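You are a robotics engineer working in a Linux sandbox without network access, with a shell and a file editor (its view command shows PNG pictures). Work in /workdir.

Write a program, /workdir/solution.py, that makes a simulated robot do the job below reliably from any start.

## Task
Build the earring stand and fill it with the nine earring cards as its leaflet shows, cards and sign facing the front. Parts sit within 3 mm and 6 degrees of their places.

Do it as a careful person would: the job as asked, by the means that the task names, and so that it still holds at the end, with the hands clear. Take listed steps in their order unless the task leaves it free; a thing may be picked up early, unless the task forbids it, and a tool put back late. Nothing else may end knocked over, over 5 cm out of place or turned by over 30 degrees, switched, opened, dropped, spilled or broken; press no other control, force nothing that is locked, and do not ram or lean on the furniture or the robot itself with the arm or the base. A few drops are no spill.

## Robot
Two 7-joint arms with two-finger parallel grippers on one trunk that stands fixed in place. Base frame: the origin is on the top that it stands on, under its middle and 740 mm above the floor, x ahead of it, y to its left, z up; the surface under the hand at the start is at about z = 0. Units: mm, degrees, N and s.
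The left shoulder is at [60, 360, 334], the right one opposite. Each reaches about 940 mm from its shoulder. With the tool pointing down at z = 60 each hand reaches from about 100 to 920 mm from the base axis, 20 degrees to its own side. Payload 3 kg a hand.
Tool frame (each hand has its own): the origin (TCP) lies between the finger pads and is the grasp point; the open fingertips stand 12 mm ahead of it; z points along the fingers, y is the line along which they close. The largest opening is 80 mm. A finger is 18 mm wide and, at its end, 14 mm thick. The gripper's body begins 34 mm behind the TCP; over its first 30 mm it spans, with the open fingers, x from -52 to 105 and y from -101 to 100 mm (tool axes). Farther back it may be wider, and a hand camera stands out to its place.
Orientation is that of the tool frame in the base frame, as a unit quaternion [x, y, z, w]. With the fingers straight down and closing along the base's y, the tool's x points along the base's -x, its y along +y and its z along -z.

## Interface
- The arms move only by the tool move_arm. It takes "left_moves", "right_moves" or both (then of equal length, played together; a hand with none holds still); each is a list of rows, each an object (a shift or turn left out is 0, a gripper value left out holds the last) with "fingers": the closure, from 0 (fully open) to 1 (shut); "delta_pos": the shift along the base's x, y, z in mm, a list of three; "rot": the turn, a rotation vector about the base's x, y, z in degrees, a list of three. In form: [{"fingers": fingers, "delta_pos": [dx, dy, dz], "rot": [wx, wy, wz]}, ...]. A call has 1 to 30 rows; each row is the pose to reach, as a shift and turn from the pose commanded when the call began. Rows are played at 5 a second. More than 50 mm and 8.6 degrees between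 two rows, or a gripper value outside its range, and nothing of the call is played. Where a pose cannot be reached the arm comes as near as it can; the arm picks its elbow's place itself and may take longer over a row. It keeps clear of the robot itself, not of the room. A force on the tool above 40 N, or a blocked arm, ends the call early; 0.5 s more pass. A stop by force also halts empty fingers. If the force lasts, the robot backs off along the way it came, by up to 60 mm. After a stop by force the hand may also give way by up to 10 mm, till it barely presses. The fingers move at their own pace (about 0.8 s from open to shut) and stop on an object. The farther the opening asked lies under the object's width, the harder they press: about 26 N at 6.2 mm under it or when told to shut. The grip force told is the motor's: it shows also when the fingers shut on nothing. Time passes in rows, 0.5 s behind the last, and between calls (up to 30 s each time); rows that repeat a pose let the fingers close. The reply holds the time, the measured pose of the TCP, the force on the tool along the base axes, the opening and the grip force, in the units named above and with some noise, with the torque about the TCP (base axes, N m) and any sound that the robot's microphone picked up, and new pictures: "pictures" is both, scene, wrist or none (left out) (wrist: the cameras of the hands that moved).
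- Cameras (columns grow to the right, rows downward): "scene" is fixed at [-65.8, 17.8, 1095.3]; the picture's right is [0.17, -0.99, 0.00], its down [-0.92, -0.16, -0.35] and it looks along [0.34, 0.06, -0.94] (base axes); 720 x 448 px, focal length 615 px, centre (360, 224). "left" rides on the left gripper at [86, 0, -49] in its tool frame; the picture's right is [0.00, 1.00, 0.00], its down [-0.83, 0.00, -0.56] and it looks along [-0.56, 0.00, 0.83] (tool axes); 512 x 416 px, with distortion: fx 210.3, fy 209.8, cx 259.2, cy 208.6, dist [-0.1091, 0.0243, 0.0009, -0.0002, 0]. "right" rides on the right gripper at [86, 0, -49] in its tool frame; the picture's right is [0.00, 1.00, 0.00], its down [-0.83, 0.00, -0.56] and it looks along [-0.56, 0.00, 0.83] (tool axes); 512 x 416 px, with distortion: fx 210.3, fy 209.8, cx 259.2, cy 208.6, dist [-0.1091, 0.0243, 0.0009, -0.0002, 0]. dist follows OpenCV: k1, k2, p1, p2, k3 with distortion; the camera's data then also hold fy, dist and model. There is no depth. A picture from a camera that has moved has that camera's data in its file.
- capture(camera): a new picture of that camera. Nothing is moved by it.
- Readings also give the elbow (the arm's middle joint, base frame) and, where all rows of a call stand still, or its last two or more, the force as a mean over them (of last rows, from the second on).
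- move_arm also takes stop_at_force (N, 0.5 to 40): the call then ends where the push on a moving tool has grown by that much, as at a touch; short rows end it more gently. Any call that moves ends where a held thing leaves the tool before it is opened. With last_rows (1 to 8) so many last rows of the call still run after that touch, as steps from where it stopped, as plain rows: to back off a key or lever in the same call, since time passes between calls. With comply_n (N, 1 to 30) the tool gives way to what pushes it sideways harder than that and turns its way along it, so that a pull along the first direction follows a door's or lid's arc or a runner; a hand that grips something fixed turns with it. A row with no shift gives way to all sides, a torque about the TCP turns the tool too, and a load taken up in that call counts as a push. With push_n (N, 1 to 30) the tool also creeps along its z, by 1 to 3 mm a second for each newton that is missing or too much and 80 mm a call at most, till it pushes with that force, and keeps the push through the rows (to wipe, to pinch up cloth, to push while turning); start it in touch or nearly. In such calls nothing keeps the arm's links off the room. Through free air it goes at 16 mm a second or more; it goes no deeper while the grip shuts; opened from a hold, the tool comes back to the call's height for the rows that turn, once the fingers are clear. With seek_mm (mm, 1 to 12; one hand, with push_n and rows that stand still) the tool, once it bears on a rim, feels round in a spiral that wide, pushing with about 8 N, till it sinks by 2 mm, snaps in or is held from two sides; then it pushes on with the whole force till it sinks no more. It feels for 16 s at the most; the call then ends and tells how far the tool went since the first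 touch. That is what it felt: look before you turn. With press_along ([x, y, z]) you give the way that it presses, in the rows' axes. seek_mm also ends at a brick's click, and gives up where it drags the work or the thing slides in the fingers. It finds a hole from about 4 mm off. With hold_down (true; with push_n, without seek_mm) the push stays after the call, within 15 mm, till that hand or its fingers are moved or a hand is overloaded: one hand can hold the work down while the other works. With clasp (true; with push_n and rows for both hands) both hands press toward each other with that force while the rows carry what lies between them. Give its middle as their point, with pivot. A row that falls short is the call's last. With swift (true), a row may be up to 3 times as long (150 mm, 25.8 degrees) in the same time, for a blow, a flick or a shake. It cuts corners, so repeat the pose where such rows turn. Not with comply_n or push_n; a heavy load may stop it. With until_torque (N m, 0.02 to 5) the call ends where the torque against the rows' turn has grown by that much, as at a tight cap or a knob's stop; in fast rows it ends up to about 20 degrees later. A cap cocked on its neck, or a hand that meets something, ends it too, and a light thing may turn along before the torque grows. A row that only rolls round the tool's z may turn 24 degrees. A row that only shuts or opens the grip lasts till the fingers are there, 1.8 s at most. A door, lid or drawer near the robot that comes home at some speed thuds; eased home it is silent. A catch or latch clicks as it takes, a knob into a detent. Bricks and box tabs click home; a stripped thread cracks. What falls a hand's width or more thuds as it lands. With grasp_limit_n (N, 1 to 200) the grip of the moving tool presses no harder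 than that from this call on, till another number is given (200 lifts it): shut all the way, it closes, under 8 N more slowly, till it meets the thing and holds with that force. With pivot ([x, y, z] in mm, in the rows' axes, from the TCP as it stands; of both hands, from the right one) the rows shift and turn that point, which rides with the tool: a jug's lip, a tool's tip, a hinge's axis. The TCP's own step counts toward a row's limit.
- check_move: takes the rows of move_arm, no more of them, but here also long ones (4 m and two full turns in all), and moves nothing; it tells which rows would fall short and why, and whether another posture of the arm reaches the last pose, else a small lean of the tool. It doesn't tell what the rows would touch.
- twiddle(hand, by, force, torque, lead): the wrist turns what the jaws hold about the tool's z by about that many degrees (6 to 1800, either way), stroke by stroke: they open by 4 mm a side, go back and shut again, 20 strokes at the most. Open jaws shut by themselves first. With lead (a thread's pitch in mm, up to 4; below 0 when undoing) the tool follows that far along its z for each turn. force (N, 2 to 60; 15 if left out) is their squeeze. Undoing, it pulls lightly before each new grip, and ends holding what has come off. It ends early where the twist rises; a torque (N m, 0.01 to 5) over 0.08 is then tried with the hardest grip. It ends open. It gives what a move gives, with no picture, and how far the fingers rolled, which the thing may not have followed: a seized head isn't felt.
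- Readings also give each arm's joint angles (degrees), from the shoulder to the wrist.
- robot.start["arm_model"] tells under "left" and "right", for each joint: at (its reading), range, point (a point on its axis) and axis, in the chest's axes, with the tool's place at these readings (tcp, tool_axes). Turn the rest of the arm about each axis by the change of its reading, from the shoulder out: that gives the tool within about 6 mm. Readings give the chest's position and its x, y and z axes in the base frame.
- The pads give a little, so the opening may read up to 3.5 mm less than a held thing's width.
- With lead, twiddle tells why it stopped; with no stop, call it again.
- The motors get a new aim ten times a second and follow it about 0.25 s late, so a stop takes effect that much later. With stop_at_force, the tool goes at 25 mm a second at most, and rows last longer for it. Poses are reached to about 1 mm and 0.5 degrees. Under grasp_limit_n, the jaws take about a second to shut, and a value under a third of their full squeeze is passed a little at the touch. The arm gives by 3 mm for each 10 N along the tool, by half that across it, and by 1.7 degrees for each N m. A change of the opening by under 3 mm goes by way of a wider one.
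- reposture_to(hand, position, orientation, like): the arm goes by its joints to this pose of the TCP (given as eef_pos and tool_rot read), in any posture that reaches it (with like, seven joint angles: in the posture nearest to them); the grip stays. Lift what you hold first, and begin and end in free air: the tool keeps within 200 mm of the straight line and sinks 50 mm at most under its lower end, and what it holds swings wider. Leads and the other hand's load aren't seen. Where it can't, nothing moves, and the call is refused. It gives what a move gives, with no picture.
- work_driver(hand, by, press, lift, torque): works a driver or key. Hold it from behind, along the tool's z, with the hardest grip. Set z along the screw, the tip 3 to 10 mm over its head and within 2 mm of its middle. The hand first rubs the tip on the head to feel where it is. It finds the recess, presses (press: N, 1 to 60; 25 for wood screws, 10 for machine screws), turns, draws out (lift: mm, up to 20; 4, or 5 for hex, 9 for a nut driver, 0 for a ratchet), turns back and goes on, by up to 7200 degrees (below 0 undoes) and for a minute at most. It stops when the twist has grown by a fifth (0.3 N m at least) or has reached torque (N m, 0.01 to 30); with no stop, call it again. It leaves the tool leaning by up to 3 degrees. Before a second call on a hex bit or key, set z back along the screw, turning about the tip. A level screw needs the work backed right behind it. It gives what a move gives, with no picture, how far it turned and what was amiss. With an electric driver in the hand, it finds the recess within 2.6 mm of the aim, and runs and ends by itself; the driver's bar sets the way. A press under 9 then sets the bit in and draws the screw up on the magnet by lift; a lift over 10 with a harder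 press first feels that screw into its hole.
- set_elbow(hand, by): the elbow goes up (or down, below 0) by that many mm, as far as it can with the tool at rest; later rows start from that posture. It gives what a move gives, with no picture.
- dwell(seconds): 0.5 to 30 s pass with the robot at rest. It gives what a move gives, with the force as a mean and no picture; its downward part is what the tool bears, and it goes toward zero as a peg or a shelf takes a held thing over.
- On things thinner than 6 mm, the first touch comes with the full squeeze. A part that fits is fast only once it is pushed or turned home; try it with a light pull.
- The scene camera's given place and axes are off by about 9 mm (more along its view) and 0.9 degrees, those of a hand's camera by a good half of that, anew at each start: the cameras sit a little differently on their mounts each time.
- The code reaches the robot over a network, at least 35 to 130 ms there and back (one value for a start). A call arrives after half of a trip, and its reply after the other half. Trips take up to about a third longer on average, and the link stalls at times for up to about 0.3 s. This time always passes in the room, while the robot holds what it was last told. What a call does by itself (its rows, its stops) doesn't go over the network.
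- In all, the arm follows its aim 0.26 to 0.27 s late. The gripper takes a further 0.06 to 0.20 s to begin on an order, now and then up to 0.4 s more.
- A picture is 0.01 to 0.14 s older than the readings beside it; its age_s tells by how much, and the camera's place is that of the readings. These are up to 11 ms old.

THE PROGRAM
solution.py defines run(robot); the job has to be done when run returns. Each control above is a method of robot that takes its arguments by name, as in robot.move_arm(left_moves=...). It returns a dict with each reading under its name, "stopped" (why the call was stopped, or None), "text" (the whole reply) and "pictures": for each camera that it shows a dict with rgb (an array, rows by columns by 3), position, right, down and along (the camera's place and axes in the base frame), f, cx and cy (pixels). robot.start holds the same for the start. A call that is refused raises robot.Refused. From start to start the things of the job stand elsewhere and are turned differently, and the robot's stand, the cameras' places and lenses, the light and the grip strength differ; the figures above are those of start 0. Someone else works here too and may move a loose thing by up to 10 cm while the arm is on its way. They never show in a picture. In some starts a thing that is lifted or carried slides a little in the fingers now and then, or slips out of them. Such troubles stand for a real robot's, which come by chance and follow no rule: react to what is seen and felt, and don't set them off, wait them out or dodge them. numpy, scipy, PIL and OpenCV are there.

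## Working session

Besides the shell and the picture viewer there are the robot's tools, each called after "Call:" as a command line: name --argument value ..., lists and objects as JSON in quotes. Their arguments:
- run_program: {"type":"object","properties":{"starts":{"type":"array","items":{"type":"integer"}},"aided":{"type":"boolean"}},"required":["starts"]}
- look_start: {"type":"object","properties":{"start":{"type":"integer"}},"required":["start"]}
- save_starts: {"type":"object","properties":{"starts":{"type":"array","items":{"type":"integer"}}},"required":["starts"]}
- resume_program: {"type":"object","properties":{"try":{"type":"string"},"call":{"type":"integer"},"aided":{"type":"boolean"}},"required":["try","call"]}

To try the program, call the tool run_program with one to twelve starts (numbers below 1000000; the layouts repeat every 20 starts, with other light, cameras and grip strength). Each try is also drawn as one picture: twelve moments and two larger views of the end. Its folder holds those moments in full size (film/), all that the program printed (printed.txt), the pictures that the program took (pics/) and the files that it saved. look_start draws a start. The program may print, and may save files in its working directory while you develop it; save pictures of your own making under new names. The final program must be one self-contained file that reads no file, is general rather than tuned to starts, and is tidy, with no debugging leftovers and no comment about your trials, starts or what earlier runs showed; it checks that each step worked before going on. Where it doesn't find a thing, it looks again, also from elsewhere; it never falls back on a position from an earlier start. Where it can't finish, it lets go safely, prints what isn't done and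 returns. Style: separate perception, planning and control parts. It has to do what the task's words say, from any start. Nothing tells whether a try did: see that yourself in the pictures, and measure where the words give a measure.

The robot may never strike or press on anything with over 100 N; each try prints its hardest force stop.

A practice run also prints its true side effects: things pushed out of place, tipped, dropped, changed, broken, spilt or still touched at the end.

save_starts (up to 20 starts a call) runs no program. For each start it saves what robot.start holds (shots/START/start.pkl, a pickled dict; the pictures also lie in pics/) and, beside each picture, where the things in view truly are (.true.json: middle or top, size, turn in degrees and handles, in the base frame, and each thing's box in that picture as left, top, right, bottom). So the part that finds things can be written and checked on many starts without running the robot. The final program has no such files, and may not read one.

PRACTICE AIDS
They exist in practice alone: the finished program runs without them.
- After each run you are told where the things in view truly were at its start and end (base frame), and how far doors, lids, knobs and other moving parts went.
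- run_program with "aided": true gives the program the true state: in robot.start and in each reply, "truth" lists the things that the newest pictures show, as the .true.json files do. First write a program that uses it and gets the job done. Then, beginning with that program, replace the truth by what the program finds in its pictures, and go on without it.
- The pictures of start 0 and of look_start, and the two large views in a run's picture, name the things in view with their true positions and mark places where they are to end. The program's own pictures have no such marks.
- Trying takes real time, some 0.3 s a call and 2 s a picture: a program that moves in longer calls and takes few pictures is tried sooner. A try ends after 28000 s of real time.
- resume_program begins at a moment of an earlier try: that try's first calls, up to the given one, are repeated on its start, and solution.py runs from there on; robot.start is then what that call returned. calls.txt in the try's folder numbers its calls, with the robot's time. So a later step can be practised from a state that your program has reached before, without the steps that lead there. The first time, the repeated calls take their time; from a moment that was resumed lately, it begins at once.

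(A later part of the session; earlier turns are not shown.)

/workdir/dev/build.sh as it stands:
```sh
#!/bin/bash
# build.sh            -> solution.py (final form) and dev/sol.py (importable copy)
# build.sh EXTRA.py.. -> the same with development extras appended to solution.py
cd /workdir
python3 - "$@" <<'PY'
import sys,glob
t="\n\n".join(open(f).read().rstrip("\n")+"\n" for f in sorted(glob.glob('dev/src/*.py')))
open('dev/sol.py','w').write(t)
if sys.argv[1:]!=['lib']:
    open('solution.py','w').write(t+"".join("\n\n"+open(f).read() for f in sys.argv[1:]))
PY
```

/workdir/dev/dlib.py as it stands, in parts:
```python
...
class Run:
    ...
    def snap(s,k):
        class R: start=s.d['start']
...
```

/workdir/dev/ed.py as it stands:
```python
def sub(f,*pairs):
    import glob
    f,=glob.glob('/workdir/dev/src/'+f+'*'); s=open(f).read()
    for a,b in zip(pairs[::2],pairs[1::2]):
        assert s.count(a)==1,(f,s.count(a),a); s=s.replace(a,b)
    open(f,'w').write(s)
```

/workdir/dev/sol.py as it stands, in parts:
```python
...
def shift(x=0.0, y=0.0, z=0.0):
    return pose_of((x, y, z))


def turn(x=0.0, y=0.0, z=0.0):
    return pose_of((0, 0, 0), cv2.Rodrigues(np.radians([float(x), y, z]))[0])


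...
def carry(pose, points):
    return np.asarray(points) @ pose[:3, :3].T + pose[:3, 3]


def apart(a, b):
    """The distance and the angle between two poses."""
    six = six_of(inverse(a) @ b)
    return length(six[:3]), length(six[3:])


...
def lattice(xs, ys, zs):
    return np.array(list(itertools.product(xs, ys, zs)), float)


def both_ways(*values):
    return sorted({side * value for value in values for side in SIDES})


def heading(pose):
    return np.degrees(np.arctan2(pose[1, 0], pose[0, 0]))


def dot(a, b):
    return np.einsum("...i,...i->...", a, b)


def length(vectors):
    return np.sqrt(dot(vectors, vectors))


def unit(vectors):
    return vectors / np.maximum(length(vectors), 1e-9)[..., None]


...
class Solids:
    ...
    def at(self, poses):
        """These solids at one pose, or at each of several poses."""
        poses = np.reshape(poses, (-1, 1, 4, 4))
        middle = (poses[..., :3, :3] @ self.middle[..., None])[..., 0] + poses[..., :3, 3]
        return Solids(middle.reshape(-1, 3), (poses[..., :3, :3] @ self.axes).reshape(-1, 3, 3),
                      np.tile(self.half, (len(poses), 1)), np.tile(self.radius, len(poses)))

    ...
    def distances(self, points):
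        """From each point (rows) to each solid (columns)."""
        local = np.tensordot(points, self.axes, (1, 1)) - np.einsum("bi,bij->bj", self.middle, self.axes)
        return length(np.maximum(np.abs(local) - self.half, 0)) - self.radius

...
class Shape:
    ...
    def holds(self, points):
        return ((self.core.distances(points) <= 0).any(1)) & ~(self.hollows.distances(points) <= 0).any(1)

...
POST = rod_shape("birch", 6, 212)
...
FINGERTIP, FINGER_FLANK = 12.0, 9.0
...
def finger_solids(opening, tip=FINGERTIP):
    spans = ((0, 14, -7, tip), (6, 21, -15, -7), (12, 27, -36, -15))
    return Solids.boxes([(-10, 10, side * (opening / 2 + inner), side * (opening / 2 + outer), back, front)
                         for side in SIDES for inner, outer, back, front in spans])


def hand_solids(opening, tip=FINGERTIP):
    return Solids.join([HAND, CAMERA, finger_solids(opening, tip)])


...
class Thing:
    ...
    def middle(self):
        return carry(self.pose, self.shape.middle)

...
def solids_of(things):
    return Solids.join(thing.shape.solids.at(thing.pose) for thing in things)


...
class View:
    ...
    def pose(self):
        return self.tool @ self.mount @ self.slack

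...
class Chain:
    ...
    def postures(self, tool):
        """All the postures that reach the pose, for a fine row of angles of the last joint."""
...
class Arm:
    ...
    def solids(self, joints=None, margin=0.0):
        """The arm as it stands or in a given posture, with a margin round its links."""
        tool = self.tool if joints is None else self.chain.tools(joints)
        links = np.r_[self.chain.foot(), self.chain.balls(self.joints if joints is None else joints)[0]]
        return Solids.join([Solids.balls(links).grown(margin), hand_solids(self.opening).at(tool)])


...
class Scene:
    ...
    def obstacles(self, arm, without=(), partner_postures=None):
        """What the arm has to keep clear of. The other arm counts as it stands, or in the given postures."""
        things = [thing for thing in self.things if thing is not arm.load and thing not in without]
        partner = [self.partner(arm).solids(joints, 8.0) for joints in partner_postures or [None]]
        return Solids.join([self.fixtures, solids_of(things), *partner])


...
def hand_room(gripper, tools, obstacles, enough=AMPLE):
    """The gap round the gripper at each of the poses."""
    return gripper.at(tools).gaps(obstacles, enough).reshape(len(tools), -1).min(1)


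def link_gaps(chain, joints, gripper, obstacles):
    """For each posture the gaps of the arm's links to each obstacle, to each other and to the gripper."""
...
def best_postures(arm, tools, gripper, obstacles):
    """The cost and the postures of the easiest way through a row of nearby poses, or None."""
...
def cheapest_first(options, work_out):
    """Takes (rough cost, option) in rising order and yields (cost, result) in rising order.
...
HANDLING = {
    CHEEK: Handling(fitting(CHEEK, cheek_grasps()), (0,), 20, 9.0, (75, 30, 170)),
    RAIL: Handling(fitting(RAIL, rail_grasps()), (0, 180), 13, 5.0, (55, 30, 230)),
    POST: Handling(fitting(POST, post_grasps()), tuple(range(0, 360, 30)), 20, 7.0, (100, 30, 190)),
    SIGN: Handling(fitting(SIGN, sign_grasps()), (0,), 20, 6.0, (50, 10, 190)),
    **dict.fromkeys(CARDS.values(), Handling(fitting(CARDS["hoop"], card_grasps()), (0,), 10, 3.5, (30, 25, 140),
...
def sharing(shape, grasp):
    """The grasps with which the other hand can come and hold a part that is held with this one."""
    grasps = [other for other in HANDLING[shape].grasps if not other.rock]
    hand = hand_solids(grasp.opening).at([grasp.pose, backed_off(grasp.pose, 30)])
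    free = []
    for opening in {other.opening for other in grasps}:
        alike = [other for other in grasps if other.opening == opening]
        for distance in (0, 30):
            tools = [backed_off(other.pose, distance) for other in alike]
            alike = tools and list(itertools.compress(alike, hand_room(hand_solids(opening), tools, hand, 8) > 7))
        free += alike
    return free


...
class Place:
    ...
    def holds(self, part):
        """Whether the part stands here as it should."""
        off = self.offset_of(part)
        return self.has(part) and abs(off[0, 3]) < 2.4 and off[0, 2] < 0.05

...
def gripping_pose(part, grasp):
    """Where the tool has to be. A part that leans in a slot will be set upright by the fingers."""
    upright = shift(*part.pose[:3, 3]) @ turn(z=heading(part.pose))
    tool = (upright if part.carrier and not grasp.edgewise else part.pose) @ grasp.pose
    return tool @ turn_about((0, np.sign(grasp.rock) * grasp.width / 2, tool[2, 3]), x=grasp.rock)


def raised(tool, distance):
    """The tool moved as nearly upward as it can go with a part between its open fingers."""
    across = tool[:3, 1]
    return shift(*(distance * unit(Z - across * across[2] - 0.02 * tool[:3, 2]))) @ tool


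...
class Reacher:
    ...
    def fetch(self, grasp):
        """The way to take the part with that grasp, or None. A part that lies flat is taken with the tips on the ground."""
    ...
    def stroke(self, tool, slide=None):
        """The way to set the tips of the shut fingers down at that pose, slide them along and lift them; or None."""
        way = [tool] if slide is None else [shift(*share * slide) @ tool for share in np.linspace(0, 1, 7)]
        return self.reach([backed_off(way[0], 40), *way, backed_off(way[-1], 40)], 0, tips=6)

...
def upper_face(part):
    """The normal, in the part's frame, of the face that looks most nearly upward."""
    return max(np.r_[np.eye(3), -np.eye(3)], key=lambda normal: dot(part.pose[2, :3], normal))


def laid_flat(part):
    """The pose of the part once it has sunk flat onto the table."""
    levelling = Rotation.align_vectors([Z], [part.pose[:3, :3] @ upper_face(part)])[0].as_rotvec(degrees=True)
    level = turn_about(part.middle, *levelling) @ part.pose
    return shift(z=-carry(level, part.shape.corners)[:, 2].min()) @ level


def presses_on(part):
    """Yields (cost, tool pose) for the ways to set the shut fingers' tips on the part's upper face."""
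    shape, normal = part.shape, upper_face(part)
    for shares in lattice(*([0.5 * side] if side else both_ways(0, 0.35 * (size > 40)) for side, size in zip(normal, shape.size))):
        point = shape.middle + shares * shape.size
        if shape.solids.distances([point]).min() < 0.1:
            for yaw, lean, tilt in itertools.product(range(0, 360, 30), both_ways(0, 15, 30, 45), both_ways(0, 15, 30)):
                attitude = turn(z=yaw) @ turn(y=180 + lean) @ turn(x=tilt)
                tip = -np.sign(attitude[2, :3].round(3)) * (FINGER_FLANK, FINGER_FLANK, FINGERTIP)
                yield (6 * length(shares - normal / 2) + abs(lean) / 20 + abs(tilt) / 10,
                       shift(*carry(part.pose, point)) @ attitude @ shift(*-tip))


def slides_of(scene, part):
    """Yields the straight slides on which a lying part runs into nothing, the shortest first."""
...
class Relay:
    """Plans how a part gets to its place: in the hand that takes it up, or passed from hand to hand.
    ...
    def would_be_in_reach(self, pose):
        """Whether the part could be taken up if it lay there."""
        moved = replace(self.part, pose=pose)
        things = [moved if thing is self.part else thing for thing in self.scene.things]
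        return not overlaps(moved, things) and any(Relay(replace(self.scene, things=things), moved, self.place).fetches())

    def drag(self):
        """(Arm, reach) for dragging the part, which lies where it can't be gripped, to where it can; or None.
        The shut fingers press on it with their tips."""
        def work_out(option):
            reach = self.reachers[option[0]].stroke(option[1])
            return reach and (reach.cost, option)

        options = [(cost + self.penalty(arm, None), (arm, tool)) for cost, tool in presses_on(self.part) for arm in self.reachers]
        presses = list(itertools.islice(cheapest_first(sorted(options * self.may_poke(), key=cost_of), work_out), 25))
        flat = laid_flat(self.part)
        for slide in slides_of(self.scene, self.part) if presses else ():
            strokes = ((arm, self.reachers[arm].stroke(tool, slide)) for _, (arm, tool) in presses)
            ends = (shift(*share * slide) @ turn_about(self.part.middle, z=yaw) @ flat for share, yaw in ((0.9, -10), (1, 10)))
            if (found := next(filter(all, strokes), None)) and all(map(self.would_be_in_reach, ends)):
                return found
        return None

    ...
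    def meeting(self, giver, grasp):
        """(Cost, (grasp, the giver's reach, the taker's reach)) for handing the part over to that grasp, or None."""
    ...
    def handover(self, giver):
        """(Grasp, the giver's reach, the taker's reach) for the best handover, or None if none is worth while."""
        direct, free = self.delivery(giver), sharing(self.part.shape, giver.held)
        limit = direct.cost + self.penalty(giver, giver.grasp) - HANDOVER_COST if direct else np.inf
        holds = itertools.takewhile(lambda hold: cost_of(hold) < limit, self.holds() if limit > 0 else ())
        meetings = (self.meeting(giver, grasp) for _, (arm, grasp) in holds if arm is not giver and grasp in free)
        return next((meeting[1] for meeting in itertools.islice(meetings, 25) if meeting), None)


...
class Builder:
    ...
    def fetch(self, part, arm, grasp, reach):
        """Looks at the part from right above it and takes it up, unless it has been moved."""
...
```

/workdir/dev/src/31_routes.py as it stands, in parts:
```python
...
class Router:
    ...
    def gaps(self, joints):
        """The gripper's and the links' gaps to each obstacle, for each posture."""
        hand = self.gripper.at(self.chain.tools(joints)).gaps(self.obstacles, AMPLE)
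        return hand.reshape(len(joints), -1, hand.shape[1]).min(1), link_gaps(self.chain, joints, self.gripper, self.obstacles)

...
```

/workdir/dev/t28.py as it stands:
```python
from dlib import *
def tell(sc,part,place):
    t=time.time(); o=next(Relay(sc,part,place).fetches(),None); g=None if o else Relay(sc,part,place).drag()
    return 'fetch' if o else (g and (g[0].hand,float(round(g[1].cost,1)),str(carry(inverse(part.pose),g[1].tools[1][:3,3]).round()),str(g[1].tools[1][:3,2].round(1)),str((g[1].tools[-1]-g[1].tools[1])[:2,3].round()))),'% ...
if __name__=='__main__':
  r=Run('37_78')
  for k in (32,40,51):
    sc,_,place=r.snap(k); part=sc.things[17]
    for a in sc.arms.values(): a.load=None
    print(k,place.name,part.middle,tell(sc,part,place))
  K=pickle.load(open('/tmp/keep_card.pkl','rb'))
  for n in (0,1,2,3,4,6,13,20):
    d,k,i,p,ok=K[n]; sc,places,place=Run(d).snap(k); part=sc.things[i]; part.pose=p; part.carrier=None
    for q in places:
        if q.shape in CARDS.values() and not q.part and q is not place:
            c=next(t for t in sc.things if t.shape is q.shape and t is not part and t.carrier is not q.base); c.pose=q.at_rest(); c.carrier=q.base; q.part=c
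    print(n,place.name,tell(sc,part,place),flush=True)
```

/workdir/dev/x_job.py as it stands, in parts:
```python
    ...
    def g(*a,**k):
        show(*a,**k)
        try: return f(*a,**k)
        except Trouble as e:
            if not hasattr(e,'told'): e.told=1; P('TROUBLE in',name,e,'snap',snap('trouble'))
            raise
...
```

View /workdir/runs/040_start84/film.png

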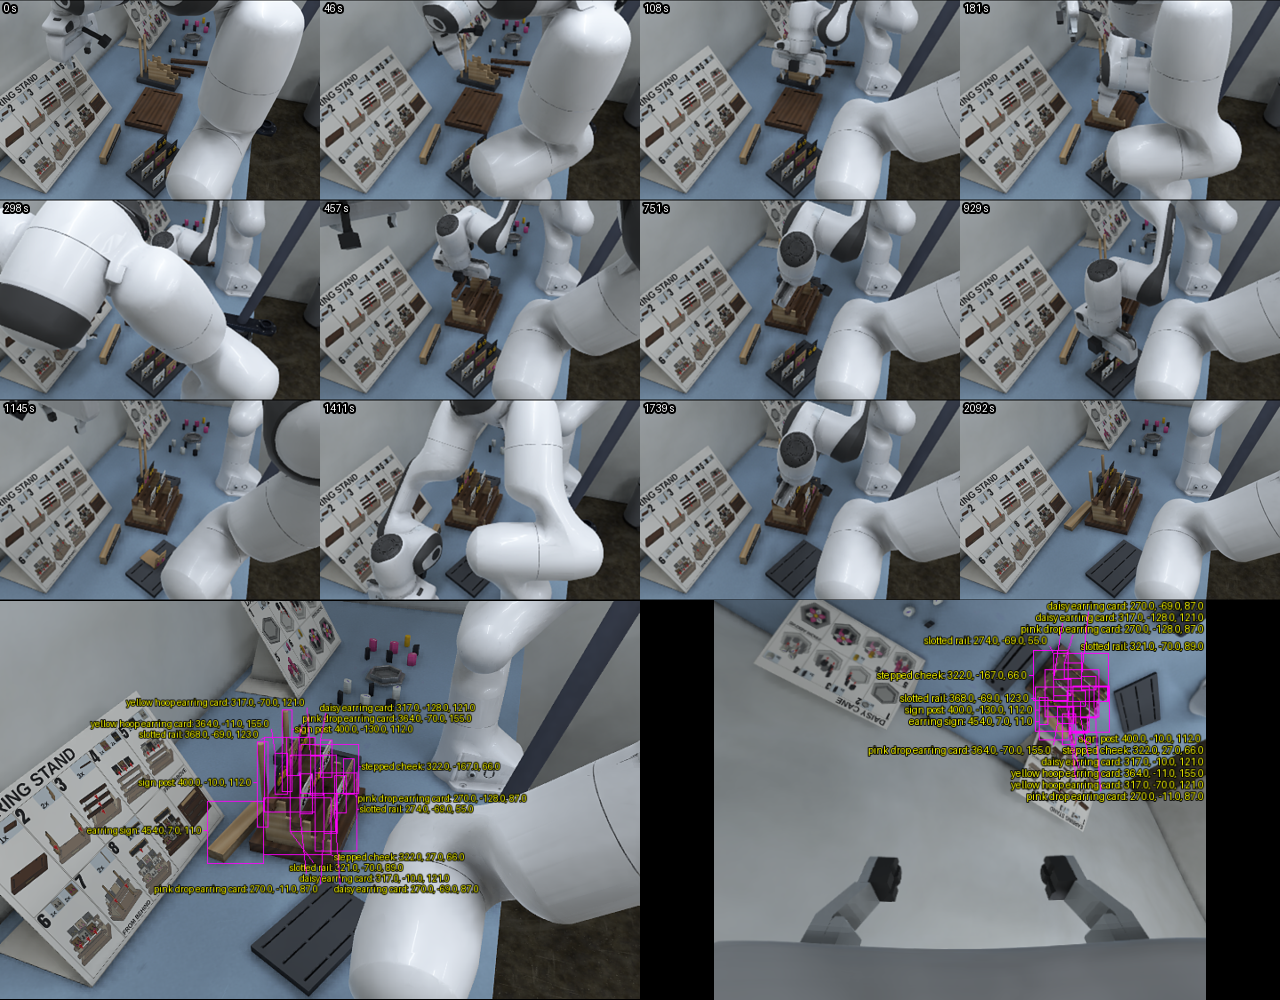

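```bash
cd /workdir; dev/build.sh lib; cat > dev/t34.py <<'E'
from dlib import *
CASES=(('40_83',86,'post'),('40_83',92,'post'),('40_84',89,'sign'),('40_85',42,'hoop'),('40_86',85,'sign'),('40_87',87,'sign'))
def case(d,k,name):
    sc,_,place=Run(d).snap(k)
    part=min([t for t in sc.things if name in t.name],key=lambda t:t.middle[2]); part.carrier=None
    for a in sc.arms.values(): a.load=None
    return sc,part,place
if __name__=='__main__':
  for c in CASES:
    sc,part,place=case(*c); R=Relay(sc,part,place); t=time.time()
    H=list(R.holds())
    F=[(a.hand,g.pose[:3,3].round(),g.rock) for a in sc.arms.values() for g in HANDLING[part.shape].grasps if R.reachers[a].fetch(g)]
    def work_out(option):
        reach = R.reachers[option[0]].stroke(option[1]); return reach and (reach.cost, option)
    options = [(cost, (arm, tool)) for cost, tool in presses_on(part) for arm in R.reachers]
    presses = list(itertools.islice(cheapest_first(sorted(options, key=cost_of), work_out), 25))
    S=list(slides_of(sc,part)); flat=laid_flat(part)
    ok=[s[:2].round().tolist() for s in S if R.would_be_in_reach(shift(*s)@flat)]
    print(c,'holds',len(H),'fetchable',F,'presses',len(presses),'slides',len(S),'ok',ok,'%.0fs'%(time.time()-t),flush=True)
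E
dev/py dev/t34.py; cat dev/src/50_survey.py | sed -n 60,140p
```

```text
('40_83', 86, 'post') holds 568 fetchable [] presses 25 slides 46 ok [[18.0, -68.0], [35.0, -61.0], [49.0, -49.0], [28.0, -106.0], [55.0, -95.0], [78.0, -78.0], [95.0, -55.0], [-0.0, -160.0], [41.0, -155.0], [80.0, -139.0], [113.0, -113.0], [139.0, -80.0]] 39s
('40_83', 92, 'post') holds 568 fetchable [] presses 25 slides 24 ok [[-0.0, -70.0], [18.0, -68.0], [35.0, -61.0], [49.0, -49.0], [-0.0, -110.0], [28.0, -106.0], [55.0, -95.0], [78.0, -78.0], [-0.0, -160.0], [41.0, -155.0], [80.0, -139.0], [113.0, -113.0]] 41s
('40_84', 89, 'sign') holds 572 fetchable [] presses 24 slides 19 ok [] 31s
('40_85', 42, 'hoop') holds 376 fetchable [] presses 12 slides 32 ok [[0.0, 110.0], [-28.0, 106.0], [-55.0, 95.0], [-41.0, 155.0]] 34s
('40_86', 85, 'sign') holds 572 fetchable [('left', array([ -5., -40.,  18.]), -14), ('left', array([-16., -40.,  18.]), -20), ('left', array([-16., -40.,  18.]), -14), ('left', array([-16., -40.,  18.]), -7)] presses 25 slides 27 ok [] 34s
('40_87', 87, 'sign') holds 572 fetchable [] presses 1 slides 15 ok [] 18s

    def looks_at(self, point, distance, directions, subjects):
        """Yields a picture of the point from each direction (azimuth and dip), by the hand that gets there best."""
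        for direction in directions:
            sight = Sight(point, *direction, distance)
            costs = {arm: cost_of(next(viewpoints(self.scene, arm, sight, subjects, [PARKED]), [np.inf])) + 9 * bool(arm.load)
                     for arm in self.scene.arms.values()}
            for arm in sorted(costs, key=costs.get):
                self.driver.make_way_for(arm)
                if self.driver.aim_camera(arm, [sight], subjects):
                    yield self.driver.clear_look(arm)
                    break

    def is_in_place(self, thing, views):
        """Finds the thing's group again. Tells whether that took no further pictures and it is where it was.
        If further pictures show it where it was after all, they vouch for it the next time."""
        group, before = self.scene.group(thing), thing.pose
        vouched, self.vouched = self.vouched is thing, None
        freedom = Freedom(group, shift(*group[0].middle[:2]), on_table(3, 1.5))
        if locate(freedom, views, self.scene.things, widenings=WIDER) > FOUND or vouched:
            return max(apart(before, thing.pose)) < 5
        self.find_moved(thing)
        self.vouched = thing if max(apart(before, thing.pose)) < 5 else None
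        return False

    def find_moved(self, thing):
        """Finds the group of a thing that has been moved on the table."""
        group = self.scene.group(thing)
        carrier, others = group[0], [other for other in self.scene.things if other not in group]
        attitude = turn(z=-heading(carrier.pose)) @ shift(*-carrier.pose[:3, 3]) @ carrier.pose

        def build(pose):
            return [replace(member, pose=pose @ inverse(carrier.pose) @ member.pose) for member in group]

        views = []
        for view in self.looks_at(carrier.middle, 350, ALL_ROUND, self.scene.things):
            views.append(view)
            chart = Chart(views, carrier.middle[:2] - 280, carrier.middle[:2] + 280)
            spots = (min(spot, spun(spot, 180), key=lambda pose: apart(pose, carrier.pose)[1])
                     for spot in chart.spots(carrier.shape, attitude))
            found = find(build, spots, views, others)
            if found:
                for member, copy in zip(group, found):
                    member.pose = copy.pose
                return
        if carrier.shape not in HANDLING:
            raise Trouble(f"the {carrier.name} is not to be found")
        self.find_fallen(thing)

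    def find_fallen(self, part, guesses=()):
        """Finds a part that may lie or lean anyhow. A pose is believed once pictures from nearby bear it out."""
        things, views, before = self.scene.things, [], part.pose
        others = [thing for thing in things if thing is not part]
        for distance in (240, 420):
            views += self.looks_at(part.middle, distance, np.add(ALL_ROUND, next(self.other_angles)), things)
            chart = Chart(views, part.middle[:2] - 1.2 * distance, part.middle[:2] + 1.2 * distance)
            poses = itertools.chain([part.pose, *guesses], likely_poses(part, chart, others, self.scene.fixtures))
            for part.pose in views and best_fits(part, poses, views, things)[:3]:
                near = list(self.looks_at(part.middle, 130 + part.shape.size.max() / 3, ALL_ROUND[:3], [part]))
                if locate(anyhow(part), near + views[-4:], things, widenings=(0, 1)) > FOUND:
                    part.open_flips = part.shape.flips
                    settle_flip(part, near + views, things)
                    return
            part.pose = before
        raise Trouble(f"the {part.name} is not to be found")

    def look_over(self, without):
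        """Finds all the loose things of the kit again but one."""
        views = self.overview(*OVERVIEW)
        for thing in self.scene.things:
            if not thing.carrier and thing is not without and thing.shape is not LEAFLET:
                self.is_in_place(thing, best_views(views, thing.corners))

    def read_sign(self, sign):
        """Looks at the sign's sides until it is clear which one is lettered."""
        directions = [(heading(sign.pose) + azimuth, 45) for azimuth in (0, 180, 35, 145)]
        views, sign.open_flips = [], [turn(z=180)]
        for view in self.looks_at(carry(sign.pose, SIGN.inner[:12]), 190, directions, [sign]):
            if self.is_in_place(sign, [view]):
                views.append(view)
                settle_flip(sign, views, self.scene.things)
```

```bash
cd /workdir; cat dev/src/40_control.py
```

```text
# ======================================================================================================
# Control
# ======================================================================================================

TOUCHED, LOST, SHORT, LEANT = "as much as was asked", "left the tool", "out of reach", "leant on something"


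def rows_to(start, goal, pace):
    """The rows of a straight move by `pace` mm a row, and two more in which the tool settles."""
    step = np.r_[goal[:3, 3] - start[:3, 3], six_of(goal @ inverse(start))[3:]]
    count = int(np.clip(np.ceil(max(length(step[:3]) / pace, length(step[3:]) / 3)), 1, 28))
    return [{"delta_pos": (step[:3] * share).tolist(), "rot": (step[3:] * share).tolist()}
            for share in np.minimum(np.arange(1, count + 3) / count, 1)]


def has_leant(arm, reply):
    return any(arm.hand in line and LEANT in line for line in reply["text"].splitlines())


class Driver:
    """Moves the arms, takes pictures and keeps the scene in step with the readings."""

    def __init__(self, robot):
        self.robot = robot
        start = robot.start
        arms = {hand: Arm(hand, Chain(start["arm_model"][hand], start["chest position"])) for hand in HANDS}
        self.scene = Scene(arms)
        self.read(start)
        for arm in arms.values():
            arm.aim = arm.tool

    def read(self, reply):
        """Takes the readings over, and notices a load that is gone."""
        for hand, arm in self.scene.arms.items():
            arm.tool = pose_of(reply[hand + "_eef_pos"], Rotation.from_quat(reply[hand + "_tool_rot"]).as_matrix())
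            arm.joints = np.array(reply[hand + "_joint angles"], float)
            arm.opening = reply[hand + "_width"]
            arm.force = np.array(reply.get(hand + "_mean force", reply[hand + "_wrist_force"]))
        if arm := self.scene.loaded_arm():
            part = arm.load
            part.pose = arm.tool @ arm.grip
            if arm.opening < 0.4 * part.shape.size.min():
                arm.load, part.pose = None, shift(z=-part.corners[:, 2].min()) @ part.pose
                raise Trouble(f"the {part.name} slipped out of the fingers")

    def hindrance(self, reply, arm, goal):
        """Reads the reply to a move. Returns what stopped the move or cut it short, or None."""
        hindrance = reply["stopped"] or (SHORT if SHORT in reply["text"] else None)
        try:
            self.read(reply)
        finally:
            arm.aim = arm.tool if hindrance else goal
        if hindrance and LOST in hindrance:
            self.rest(1.0)
        return hindrance

    def play(self, arm, rows, goal, **options):
        return self.hindrance(self.robot.move_arm(**{arm.hand + "_moves": rows}, **options), arm, goal)

    def turn_joints(self, arm, joints):
        tool = arm.chain.tools(joints)[0]
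        reply = self.robot.reposture_to(hand=arm.hand, position=tool[:3, 3].tolist(), like=joints.tolist(),
                                        orientation=Rotation.from_matrix(tool[:3, :3]).as_quat().tolist())
        if hindrance := self.hindrance(reply, arm, tool):
            return hindrance
        return LEANT if has_leant(arm, reply) and has_leant(arm, self.robot.dwell(seconds=0.5)) else None

    def rest(self, seconds=0.5):
        self.read(self.robot.dwell(seconds=seconds))

    def look(self, arm):
        return self.view_in(self.robot.capture(camera=arm.hand), arm)

    def view_in(self, reply, arm):
        picture = reply["pictures"][arm.hand]
        axes = Rotation.from_matrix(np.transpose([picture[key] for key in ("right", "down", "along")])).as_matrix()
        tool = pose_of(arm.tool[:3, 3], axes @ GIVEN_MOUNT[:3, :3].T)
        own = Solids.join([HAND, finger_solids(arm.opening)]).at(tool)
        cover = Solids.join([own, Solids.balls(arm.chain.foot()), self.scene.partner(arm).solids()])
        return View(picture, tool, arm.mount, cover, table_colour_in(self.robot.start["pictures"][arm.hand]))

    def reposture(self, arm, joints, halvings=3):
        """Turns the joints evenly to a posture, in smaller steps if that is refused. Tells whether the arm got there.
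        An arm that meets something goes back."""
        start = arm.joints
        try:
            hindrance = self.turn_joints(arm, joints)
        except self.robot.Refused:
            return halvings > 0 and all(self.reposture(arm, step, halvings - 1) for step in ((start + joints) / 2, joints))
        if hindrance and LOST not in hindrance:
            arm.knocks.append(arm.joints)
            with contextlib.suppress(self.robot.Refused):
                self.turn_joints(arm, start)
            raise Knock(f"the {arm.hand} arm was stopped on its way")
        return not hindrance and arm.chain.are_alike(arm.joints, joints)

    def travel(self, arm, goal):
        """Takes the arm to a posture through free air. Tells whether it got there."""
        barred = []
        while len(barred) < 4:
            route = Router(self.scene, arm, goal, barred).route()
            if route is None:
                break
            legs = itertools.pairwise([arm.joints, *route])
            missed = next((leg for leg in legs if not self.reposture(arm, leg[1])), None)
            if missed is None:
                return True
            barred.append(missed)
        return False

    def go(self, arm, goal):
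        if not self.travel(arm, goal):
            raise Trouble(f"the {arm.hand} arm finds no way")

    def glide(self, arm, goal, pace=6.0, guard=None):
        """Moves the tool straight to a pose, by `pace` mm a row.
        With a guard, tells whether a push of so many N, or the end of the arm's reach, stopped it."""
        start = arm.aim
        hindrance = self.play(arm, rows_to(start, goal, pace), goal, **({"stop_at_force": guard} if guard else {}))
        if guard and hindrance and (TOUCHED in hindrance or hindrance == SHORT):
            way = unit((goal - start)[:3, 3])
            on_line = pose_of(start[:3, 3] + way * dot(way, (arm.tool - start)[:3, 3]), arm.tool[:3, :3])
            arm.aim = on_line if apart(on_line, arm.tool)[0] < 2 else arm.tool
            return True
        if hindrance and LOST in hindrance:
            return self.glide(arm, goal, pace, guard)
        if hindrance or max(apart(arm.tool, goal)) > 6:
            raise Knock(f"the {arm.hand} hand did not get through")
        return False

    def wipe(self, arm, slide, force):
        """Moves the tool along while it keeps pressing down."""
        goal = shift(*slide) @ arm.aim
        self.play(arm, rows_to(arm.aim, goal, 4), goal, push_n=force, press_along=[0, 0, -1])
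        arm.aim = arm.tool

    def feel_slope(self, arm):
        """Presses the load lightly onto what it has met. Returns the way in which that pushes it aside:
        zero if it stands on a flat, None if it has come free."""
        start = arm.aim
        for down in (1.2, 2.4):
            self.glide(arm, shift(z=-down) @ start, 0.6)
            self.rest()
            if arm.force[2] > 2:
                break
        push = arm.force * (1, 1, 0)
        if arm.force[2] < 0.8:
            return None
        self.glide(arm, shift(z=0.5) @ start)
        return unit(push) * (length(push) > 0.5)

    def feel_seat(self, arm):
        """Tells whether the load stands on something, or does so a little lower down."""
        return arm.force[2] > 1.5 or self.glide(arm, shift(z=-2.5) @ arm.aim, 0.5, guard=2) or arm.force[2] > 1.5

    def set_fingers(self, arm, opening):
        for _ in range(2):
            if abs(opening - arm.opening) < 1 or not self.play(arm, [{"fingers": 1 - opening / WIDEST}] * 2, arm.aim):
                return

    def grip(self, arm, part, grasp):
        """Shuts the fingers on the part, which they bring to their middle, and checks its width."""
        off = six_of(inverse(gripping_pose(part, grasp)) @ arm.tool) * (1, 0, 1, 0, 1, 0)
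        self.set_fingers(arm, 0)
        if not max(grasp.width - 3.5, 0.4 * grasp.width) < arm.opening < grasp.width + 2.5:
            self.set_fingers(arm, grasp.opening)
            raise Trouble(f"the fingers missed the {part.name}")
        self.scene.partner(arm).load = part.carrier = None
        arm.load, arm.grasp, arm.grip = part, grasp, inverse(grasp.pose @ motion(off))

    def release(self, arm, part, retreat):
        """Opens the fingers, well clear of the part if there is room for that on the way to the retreat."""
        obstacles = self.scene.obstacles(arm, [part])
        way = [between(arm.tool, retreat, share) for share in np.linspace(0, 1, 7)]
        openings = np.minimum(arm.grasp.width + np.array([40, 26, RELEASE]), WIDEST).tolist()
        roomy = (opening for opening in openings if hand_room(finger_solids(opening), way, obstacles).min() > 5)
        arm.load = None
        self.set_fingers(arm, next(roomy, openings[-1]))

    def park(self, arm):
        return arm.chain.are_alike(arm.joints, PARKED) or self.travel(arm, PARKED)

    def make_way_for(self, arm):
        """Parks the other arm. This one steps aside for it if need be."""
        partner = self.scene.partner(arm)
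        if not (self.park(partner) or self.park(arm) and self.park(partner)):
            raise Trouble(f"the {partner.hand} arm finds no way aside")

    def aim_camera(self, arm, sights, subjects=(), partner_postures=None):
        """Takes the hand's camera to where it comes near one of the wishes. Tells whether it got there."""
        options = heapq.merge(*(viewpoints(self.scene, arm, sight, subjects, partner_postures) for sight in sights), key=cost_of)
        return any(self.travel(arm, joints) for _, joints in itertools.islice(options, 5))

    def clear_look(self, arm):
        """A picture from where the hand is, once it is at rest, with empty fingers wide open if there is room."""
        roomy = hand_room(finger_solids(WIDEST), [arm.tool], self.scene.obstacles(arm))[0] > 8
        if roomy and not arm.load and arm.opening < WIDEST - 2:
            self.set_fingers(arm, WIDEST)
        else:
            self.rest()
        return self.look(arm)
```

```bash
cd /workdir; grep -v flipped runs/040_start83/dbg.txt | awk '/== left post/{f=1} f' | grep -vE "^ *fit|NOTE truly|not seated" | cut -c1-200 | head -60
```

```text
== left post call 1063 t 1800 snap 73
 FETCH post [427.08 -132.06 6. ] right grasp [0. 0. 196.] [0. 0. -1.] w12 r0 cost 0.2 [37. -8. -6. 149. -1. 39. -61.] call 1063 t 1800 snap 74
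 glide 1073 r togo [0.11 0.39 -0.4 ] off [-0.11 -0.39 0.4 ] [-0.01 0.16 0.2 ] F [-0.3, -0.1, -0.2] w 29.9
 glide 1074 r togo [-0.19 0.39 0. ] off [0.19 -0.39 -0. ] [-0.01 0.16 0.2 ] F [0.0, 0.7, 0.5] w 29.9
 grip 11.3 F [0.7, 0.8, 0.5] [0.02, 0.01, 0.01]
 DELIVER right 3 cost 0.2 [43. 16. 14. 112. -5. 53. -61.] call 1076 t 1825 snap 75
NOTE injected drop post [399. 142. 304.] call 1077 snap 76
TEXT 1078 move_arm heard: thud
TROUBLE in deliver the post slipped out of the fingers snap 77
NOTE find_fallen post [398.94 141.39 106.02] call 1079 t 1830 snap 78
NOTE found post [492.8 73.8 19.7] x [0.32 0.28 0.91] z [-0.84 0.52 0.13] call 1119 t 1891 snap 79
NOTE drag post [493. 74. 20.] left [-0.22 0.13 -0.97] by [28. -106.] cost 0.7 call 1119 t 1891 snap 80
 glide 1126 l TOUCH togo [-3.21 0.92 -10.87] off [0.67 0.55 -0.08] [0. -0. 0.] F [0.0, -0.8, 1.6] w 0.1
 wiped to [581.4 -66.7 15.4] F [-0.47 1.77 2.33]
NOTE find_fallen post [521.28 -32.44 6. ] call 1128 t 1945 snap 81
NOTE found post [495.5 72. 19.5] x [0.32 0.28 0.91] z [-0.84 0.52 0.13] call 1168 t 2007 snap 82
NOTE drag post [495. 72. 20.] right [0. 0. -1.] by [18. -68.] cost 1.7 call 1168 t 2007 snap 83
 glide 1179 r TOUCH togo [0.23 0.34 -12.56] off [-0.23 -0.34 0. ] [-0. 0. -0.] F [1.0, -0.1, -0.4] w 0.0
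 wiped to [578.8 -32.4 12.2] F [-0.44 -0.13 0.99]
NOTE find_fallen post [513.61 4.38 6. ] call 1181 t 2052 snap 84
NOTE found post [499.7 65.8 19.1] x [-0.18 -0.05 -0.98] z [-0.84 0.52 0.13] call 1222 t 2115 snap 85
NOTE drag post [500. 66. 19.] left [0. 0. -1.] by [18. -68.] cost 1.4 call 1222 t 2115 snap 86
 glide 1229 l TOUCH togo [0.03 0.23 -11.92] off [-0.03 -0.23 0. ] [0. 0. 0.] F [-0.2, -0.8, 0.7] w 0.2
STOPPED 1230 move_arm stopped in row 7 (left hand): the force on the tool passed its limit at 40 N (the readings are from after the stop); the commanded pose is now the measured one
 wiped to [568.1 10.8 28.7] F [0.6 -0.2 0.6]
NOTE find_fallen post [517.79 -1.82 6. ] call 1231 t 2155 snap 87
NOTE found post [501.8 60.5 19.1] x [0.12 0.41 -0.91] z [-0.84 0.52 0.13] call 1278 t 2229 snap 88
NOTE drag post [502. 61. 19.] right [0. 0. -1.] by [18. -68.] cost 1.5 call 1278 t 2229 snap 89
 glide 1286 r TOUCH togo [-0.34 -0.32 -12.34] off [0.34 0.32 0. ] [-0. 0. 0.] F [0.2, 0.6, 1.1] w 0.0
 wiped to [582. -47.4 12.2] F [-1.88 0.41 3.89]
NOTE find_fallen post [519.89 -7.1 6. ] call 1288 t 2278 snap 90
NOTE found post [514.8 68.3 5.8] x [-0.1 -0.15 0.98] z [-0.83 0.56 0. ] call 1328 t 2342 snap 91
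TROUBLE in fill the left post could not be set in snap 92
END cpu 246 s, 176 views, 1330 calls, t 2348
```

```bash
cd /workdir; cp -r dev/src dev/src_040; dev/py - <<'E'
from ed import sub
sub('32','''    grasps = [other for other in HANDLING[shape].grasps if not other.rock]
''','''    grasps = HANDLING[shape].grasps
''')
sub('34','''        meetings = (self.meeting(giver, grasp) for _, (arm, grasp) in holds if arm is not giver and grasp in free)
''','''        grasps = (grasp for _, (arm, grasp) in holds if arm is not giver and grasp in free and not grasp.rock)
        meetings = (self.meeting(giver, grasp) for grasp in itertools.islice(grasps, 25))
''','''itertools.islice(meetings, 25) if meeting''','''meetings if meeting''',
'''def presses_on(part):
    """Yields (cost, tool pose) for the ways to set the shut fingers' tips on the part's upper face."""
    shape, normal = part.shape, upper_face(part)
    for shares in lattice(*([0.5 * side] if side else both_ways(0, 0.35 * (size > 40)) for side, size in zip(normal, shape.size))):
        point = shape.middle + shares * shape.size
        if shape.solids.distances([point]).min() < 0.1:
            for yaw, lean, tilt in itertools.product(range(0, 360, 30), both_ways(0, 15, 30, 45), both_ways(0, 15, 30)):
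                attitude = turn(z=yaw) @ turn(y=180 + lean) @ turn(x=tilt)
                tip = -np.sign(attitude[2, :3].round(3)) * (FINGER_FLANK, FINGER_FLANK, FINGERTIP)
                yield (6 * length(shares - normal / 2) + abs(lean) / 20 + abs(tilt) / 10,
                       shift(*carry(part.pose, point)) @ attitude @ shift(*-tip))
''','''def pressing_points(part):
    """Yields (cost, point) for where fingertips can go to move a lying part: on its upper face, or beside it if it rolls."""
    shape, normal = part.shape, upper_face(part)
    if shape is POST:
        axis = part.pose[:3, 2]
        for along, aside in itertools.product(both_ways(0, 40), both_ways(24, 34)):
            yield abs(along) / 20 + abs(aside) / 20, (part.middle + along * axis + aside * unit(np.cross(Z, axis))) * (1, 1, 0)
        return
    for shares in lattice(*([0.5 * side] if side else both_ways(0, 0.35 * (size > 40)) for side, size in zip(normal, shape.size))):
        point = shape.middle + shares * shape.size
        if shape.solids.distances([point]).min() < 0.1:
            yield 6 * length(shares - normal / 2), carry(part.pose, point)


def presses_on(part):
    """Yields (cost, tool pose) for the ways to set the shut fingers' tips on these points."""
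    fingers, body = finger_solids(0), solids_of([part])
    for (cost, point), yaw, lean, tilt in itertools.product(pressing_points(part), range(0, 360, 30),
                                                            both_ways(0, 15, 30, 45), both_ways(0, 15, 30)):
        attitude = turn(z=yaw) @ turn(y=180 + lean) @ turn(x=tilt)
        tip = -np.sign(attitude[2, :3].round(3)) * (FINGER_FLANK, FINGER_FLANK, FINGERTIP)
        tool = shift(*point) @ attitude @ shift(*-tip)
        if part.shape is not POST or hand_room(fingers, [tool], body)[0] > 3:
            yield cost + abs(lean) / 20 + abs(tilt) / 10, tool


def takes_along(tool, slide, part):
    """Whether fingertips that slide so from that pose move the part their way."""
    return part.shape is not POST or dot(unit(slide), unit(np.cross(np.cross(part.pose[:3, 2], part.middle - tool[:3, 3]) * Z,
                                                                    part.pose[:3, 2]))) > 0.95
''',
'''            strokes = ((arm, self.reachers[arm].stroke(tool, slide)) for _, (arm, tool) in presses)
''','''            strokes = ((arm, self.reachers[arm].stroke(tool, slide)) for _, (arm, tool) in presses
                       if takes_along(tool, slide, self.part))
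''')
sub('50','''                    part.open_flips = part.shape.flips
''','''                    part.carrier = part.carrier if max(apart(before, part.pose)) < 15 else None
                    part.open_flips = part.shape.flips
''')
E
dev/build.sh lib; dev/py - <<'E'
from t34 import *
from t28 import tell
for c in CASES: print(c,tell(*case(*c)),flush=True)
E
```

```text
('40_83', 86, 'post') (None, '8s')
('40_83', 92, 'post') (None, '4s')
('40_84', 89, 'sign') (('left', 0.8, '[25. 50. 17.]', '[ 0.  -0.3 -1. ]', '[10. 49.]'), '15s')
('40_85', 42, 'hoop') (None, '8s')
('40_86', 85, 'sign') ('fetch', '1s')
('40_87', 87, 'sign') (None, '3s')
```

```bash
cd /workdir; dev/py - <<'E'
from t34 import *
sc,part,place=case(*CASES[3])
print(part.pose, [(t.name,t.pose[:3,3],heading(t.pose)) for t in sc.things if t.name in('leaflet','post')])
part.pose=shift(0,-110)@laid_flat(part)
R=Relay(sc,part,place); H={h:c for c,h in R.holds()}
for a in sc.arms.values():
  for g in HANDLING[part.shape].grasps:
    tool=gripping_pose(part,g)
    if tool[2,2]<-0.9:
        hand=hand_solids(g.opening,FINGERTIP-4.5); gaps=hand.at([tool]).gaps(R.reachers[a].obstacles,15)
        print(a.hand,g.pose[:3,3],g.width,tool[:3,0].round(),(a,g) in H,bool(R.reachers[a].fetch(g)),gaps.min(1).round(),R.reachers[a].obstacles.middle[gaps.min(0).argmin()].round())
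E
cat dev/src/31_routes.py | sed -n 1,110p
```

```text
[[ -0.01  -1.     0.01 485.99]
 [ -0.    -0.01  -1.    10.54]
 [  1.    -0.01  -0.     4.59]
 [  0.     0.     0.     1.  ]] [('leaflet', array([ 528., -757.,    0.]), np.float64(0.0)), ('leaflet', array([513., 155.,   0.]), np.float64(1.9999999999999996)), ('post', array([ 421.81, -247.49,    6.  ]), np.float64(-1.5627887264883031)), ('post', array([ 420.61, -291.48,    6.  ]), np.float64(-1.5627887264883031))]
left [ 2.  0. 14.] 50 [ 0. -1.  0.] True False [12. 15.  7. 15. 15. 15. -5. 10. 11. -5. 10. 15.] [500.   0. -50.]
left [ 2.  0. 14.] 50 [-0.  1. -0.] True False [12. 15.  7. 15. 15. 15. -5. 10. 15. -5. 10. 11.] [500.   0. -50.]
left [ 2.  0. 33.] 50 [ 0. -1.  0.] True False [11.  7. -0. 15. 15. 15. -5. 10. 12. -5. 10. 15.] [500.   0. -50.]
left [ 2.  0. 33.] 50 [-0.  1. -0.] True False [11.  7. -0. 15. 15. 15. -5. 10. 15. -5. 10. 12.] [500.   0. -50.]
left [ 2.  0. 33.] 66 [1. 0. 0.] True False [15. 15. 15. 15. 15. 15. -5. 10. 15. -5. 10. 15.] [500.   0. -50.]
left [ 2.  0. 33.] 66 [-1. -0. -0.] True False [15. 15. 15. 15.  9. 15. -5. 10. 15. -5. 10. 15.] [500.   0. -50.]
left [10.  0. 14.] 50 [ 0. -1.  0.] True False [15. 15.  7. 15. 15. 15.  3. 15. 11.  3. 15. 15.] [500.   0. -50.]
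left [10.  0. 14.] 50 [-0.  1. -0.] True False [15. 15.  7. 15. 15. 15.  3. 15. 15.  3. 15. 11.] [500.   0. -50.]
left [10.  0. 33.] 50 [ 0. -1.  0.] True False [11.  7. -0. 15. 15. 15.  3. 15. 12.  3. 15. 15.] [ 364. -167.   76.]
left [10.  0. 33.] 50 [-0.  1. -0.] True False [11.  7. -0. 15. 15. 15.  3. 15. 15.  3. 15. 12.] [ 364. -167.   76.]
left [10.  0. 33.] 66 [1. 0. 0.] True False [15. 15. 15. 15. 15. 15.  3. 15. 15.  3. 15. 15.] [500.   0. -50.]
left [10.  0. 33.] 66 [-1. -0. -0.] True False [15. 15. 15. 15.  9. 15.  3. 15. 15.  3. 15. 15.] [500.   0. -50.]
right [ 2.  0. 14.] 50 [ 0. -1.  0.] True False [12. 15.  7. 15. 15. 15. -5. 10. 11. -5. 10. 15.] [500.   0. -50.]
right [ 2.  0. 14.] 50 [-0.  1. -0.] True False [12. 15.  7. 15. 15. 15. -5. 10. 15. -5. 10. 11.] [500.   0. -50.]
right [ 2.  0. 33.] 50 [ 0. -1.  0.] True False [11.  7. -0. 15. 15. 15. -5. 10. 12. -5. 10. 15.] [500.   0. -50.]
right [ 2.  0. 33.] 50 [-0.  1. -0.] True False [11.  7. -0. 15. 15. 15. -5. 10. 15. -5. 10. 12.] [500.   0. -50.]
right [ 2.  0. 33.] 66 [1. 0. 0.] True False [15. 15. 15. 15. 15. 15. -5. 10. 15. -5. 10. 15.] [500.   0. -50.]
right [ 2.  0. 33.] 66 [-1. -0. -0.] True False [15. 15. 15. 15.  9. 15. -5. 10. 15. -5. 10. 15.] [500.   0. -50.]
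right [10.  0. 14.] 50 [ 0. -1.  0.] True False [15. 15.  7. 15. 15. 15.  3. 15. 11.  3. 15. 15.] [500.   0. -50.]
right [10.  0. 14.] 50 [-0.  1. -0.] True False [15. 15.  7. 15. 15. 15.  3. 15. 15.  3. 15. 11.] [500.   0. -50.]
right [10.  0. 33.] 50 [ 0. -1.  0.] True False [11.  7. -0. 15. 15. 15.  3. 15. 12.  3. 15. 15.] [ 364. -167.   76.]
right [10.  0. 33.] 50 [-0.  1. -0.] True False [11.  7. -0. 15. 15. 15.  3. 15. 15.  3. 15. 12.] [ 364. -167.   76.]
right [10.  0. 33.] 66 [1. 0. 0.] True False [15. 15. 15. 15. 15. 15.  3. 15. 15.  3. 15. 15.] [500.   0. -50.]
right [10.  0. 33.] 66 [-1. -0. -0.] True False [15. 15. 15. 15.  9. 15.  3. 15. 15.  3. 15. 15.] [500.   0. -50.]
AMPLE = 30.0


def hand_room(gripper, tools, obstacles, enough=AMPLE):
    """The gap round the gripper at each of the poses."""
    return gripper.at(tools).gaps(obstacles, enough).reshape(len(tools), -1).min(1)


def link_gaps(chain, joints, gripper, obstacles):
    """For each posture the gaps of the arm's links to each obstacle, to each other and to the gripper."""
    balls, tools = chain.balls(joints), chain.tools(joints)
    outer = obstacles.distances(balls[..., :3].reshape(-1, 3)).reshape(*balls.shape[:2], -1) - balls[..., 3:]
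    trunk = np.concatenate([np.tile(chain.foot(), (len(balls), 1, 1)), balls[:, :7] + (0, 0, 0, 14)], axis=1)
    wrist = balls[:, -7:, None]
    folded = length(wrist[..., :3] - trunk[:, None, :, :3]) - wrist[..., 3] - trunk[:, None, :, 3]
    local = (trunk[..., :3] - tools[:, None, :3, 3]) @ tools[:, :3, :3]
    own = gripper.distances(local.reshape(-1, 3)).reshape(*trunk.shape[:2], -1) - trunk[..., 3:]
    return np.c_[outer.min(1), folded.min((1, 2)) - 2, own.min(1) - 10]


def nearest_posture(chain, tool, joints):
    postures = chain.postures(tool)
    return postures[length(postures - joints).argmin()] if len(postures) else None


def best_postures(arm, tools, gripper, obstacles):
    """The cost and the postures of the easiest way through a row of nearby poses, or None."""
    rows = [arm.chain.postures(tools[0])]
    for before, tool in zip(tools, tools[1:]):
        postures = arm.chain.postures(tool)
        if not len(postures) or not len(rows[0]):
            return None
        change = length(rows[-1][:, None] - postures)
        smooth = change.min(1) < 8 + np.dot(apart(before, tool), (0.5, 2.5))
        rows = [row[smooth] for row in rows + [postures[change.argmin(1)]]]
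    if not len(rows[0]):
        return None
    cost = np.max([arm.chain.strain(row) for row in rows], axis=0) + length(rows[-1] - arm.joints) / 400
    order = np.argsort(cost)[::len(cost) // 24 + 1]
    room = np.min([link_gaps(arm.chain, row[order], gripper, obstacles) for row in rows], axis=(0, 2))
    cost = np.where(room > 4, cost[order] + 4 * np.maximum(1 - room / AMPLE, 0) ** 2, np.inf)
    return (cost.min(), [row[order[cost.argmin()]] for row in rows]) if np.isfinite(cost.min()) else None


def cost_of(option):
    return option[0]


def cheapest_first(options, work_out):
    """Takes (rough cost, option) in rising order and yields (cost, result) in rising order.
    work_out(option) gives (further cost, result) or None, and is put off as long as can be."""
    ready = []
    for index, (rough, option) in enumerate(options):
        while ready and ready[0][0] <= rough + 0.5:
            yield heapq.heappop(ready)[::2]
        found = work_out(option)
        if found:
            heapq.heappush(ready, (rough + found[0], index, found[1]))
    yield from (entry[::2] for entry in sorted(ready))


class Router:
    """Finds a way for one arm to a goal, as a row of postures between which its joints turn evenly.
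    `barred` are pairs of postures between which the robot has refused to move.
    It keeps away from the postures in which the arm has met something."""
    ROOMY, TIGHT = (24, 14), (13, 6)
    SWEEP = np.array([1.5, 1.5, 1.0, 1.0, 0.6, 0.6, 0.35])

    def __init__(self, scene, arm, goal, barred=()):
        self.chain, self.ends, self.barred = arm.chain, np.array([arm.joints, goal]), barred
        self.gripper, self.obstacles = arm.gripper(), scene.obstacles(arm)
        self.shunned = np.reshape([joints for joints in arm.knocks if np.abs(joints - arm.joints).max() > 8], (-1, 1, 7))
        self.end_gaps = [np.minimum(gaps, np.maximum(gaps.min(1, keepdims=True), 4)) for gaps in self.gaps(self.ends)]

    def gaps(self, joints):
        """The gripper's and the links' gaps to each obstacle, for each posture."""
        hand = self.gripper.at(self.chain.tools(joints)).gaps(self.obstacles, AMPLE)
        return hand.reshape(len(joints), -1, hand.shape[1]).min(1), link_gaps(self.chain, joints, self.gripper, self.obstacles)

    def are_clear(self, joints, margins):
        """Which postures keep the margins. Near a tight end less will do, and next to nothing only
        toward those obstacles that are as close at that end."""
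        gone = np.abs(joints[:, None] - self.ends).max(-1, keepdims=True)
        clear = [np.all(gaps > np.clip(end + 0.3 * gone - 4, np.minimum(end - 1, 3), margin).min(1), axis=1)
                 for gaps, end, margin in zip(self.gaps(joints), self.end_gaps, margins)]
        return np.all([*clear, *(np.abs(joints - self.shunned).max(-1) > 8)], axis=0)

    def free_share(self, a, b, margins):
        """How much of the way from a to b keeps the margins."""
        shares = np.linspace(0, 1, int(np.abs(b - a).max() / 2.5) + 3)
        near_ends = shares[1] * np.array([0.25, 0.55, 1.5])
        shares, free = np.sort(np.r_[shares, near_ends, 1 - near_ends]), 0
        for joints in filter(len, np.split(a + (b - a) * shares[1:, None], (6, 18))):
            clear = self.are_clear(joints, margins)
            free += np.argmin([*clear, False])
            if not clear.all():
                break
        return shares[free]

    def is_barred(self, a, b):
        return any(np.abs(np.subtract(leg, pair)).max() < 0.1 * np.abs(leg[1] - leg[0]).max() + 1
                   for pair in self.barred for leg in itertools.pairwise([a, *self.split(a, b)]))

    def shortened(self, path, margins):
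        """The path without those postures that can be left out. Its own legs count as free."""
        if len(path) < 3:
            return path
        skips = (k for k in range(len(path) - 1, 1, -1)
                 if not self.is_barred(path[0], path[k]) and self.free_share(path[0], path[k], margins) == 1)
        return path[:1] + self.shortened(path[next(skips, 1):], margins)
```

```bash
cd /workdir; dev/py - <<'E'
from t34 import *
sc,part,place=case(*CASES[3])
part.pose=shift(0,-110)@laid_flat(part)
R=Relay(sc,part,place)
for a in sc.arms.values():
  for g in HANDLING[part.shape].grasps:
    tool=gripping_pose(part,g)
    if tool[2,2]<-0.9 and g.width==66 and g.pose[0,3]==10:
        hand=hand_solids(g.opening,FINGERTIP-4.5); O=R.reachers[a].obstacles; way=[raised(tool,36),tool]
        J=a.chain.postures(tool); lg=link_gaps(a.chain,J,hand,O); k=lg.min(1).argmax(); i=lg[k].argmin()
        print(a.hand,tool[:3,3],hand_room(hand,way,O),len(J),lg.min(1).max(),i,len(O.middle),O.middle[min(i,len(O.middle)-1)],O.half[min(i,len(O.middle)-1)],best_postures(a,way,hand,O))
E
```

```text
left [ 486.25 -132.46   10.75] [26.12  3.25] 38 -0.6396863526782397 88 104 [365.05 -69.67 154.03] [ 0.75 25.   33.  ] None
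left [ 486.25 -132.46   10.75] [-2.21  3.25] 38 -0.6396863526783321 88 104 [365.05 -69.67 154.03] [ 0.75 25.   33.  ] None
right [ 486.25 -132.46   10.75] [26.12  3.25] 54 -1.9443707739600953 92 104 [ 365.4  -129.7   154.79] [ 0.75 25.   33.  ] None
right [ 486.25 -132.46   10.75] [-2.21  3.25] 54 -1.9443707739600526 92 104 [ 365.4  -129.7   154.79] [ 0.75 25.   33.  ] None
```

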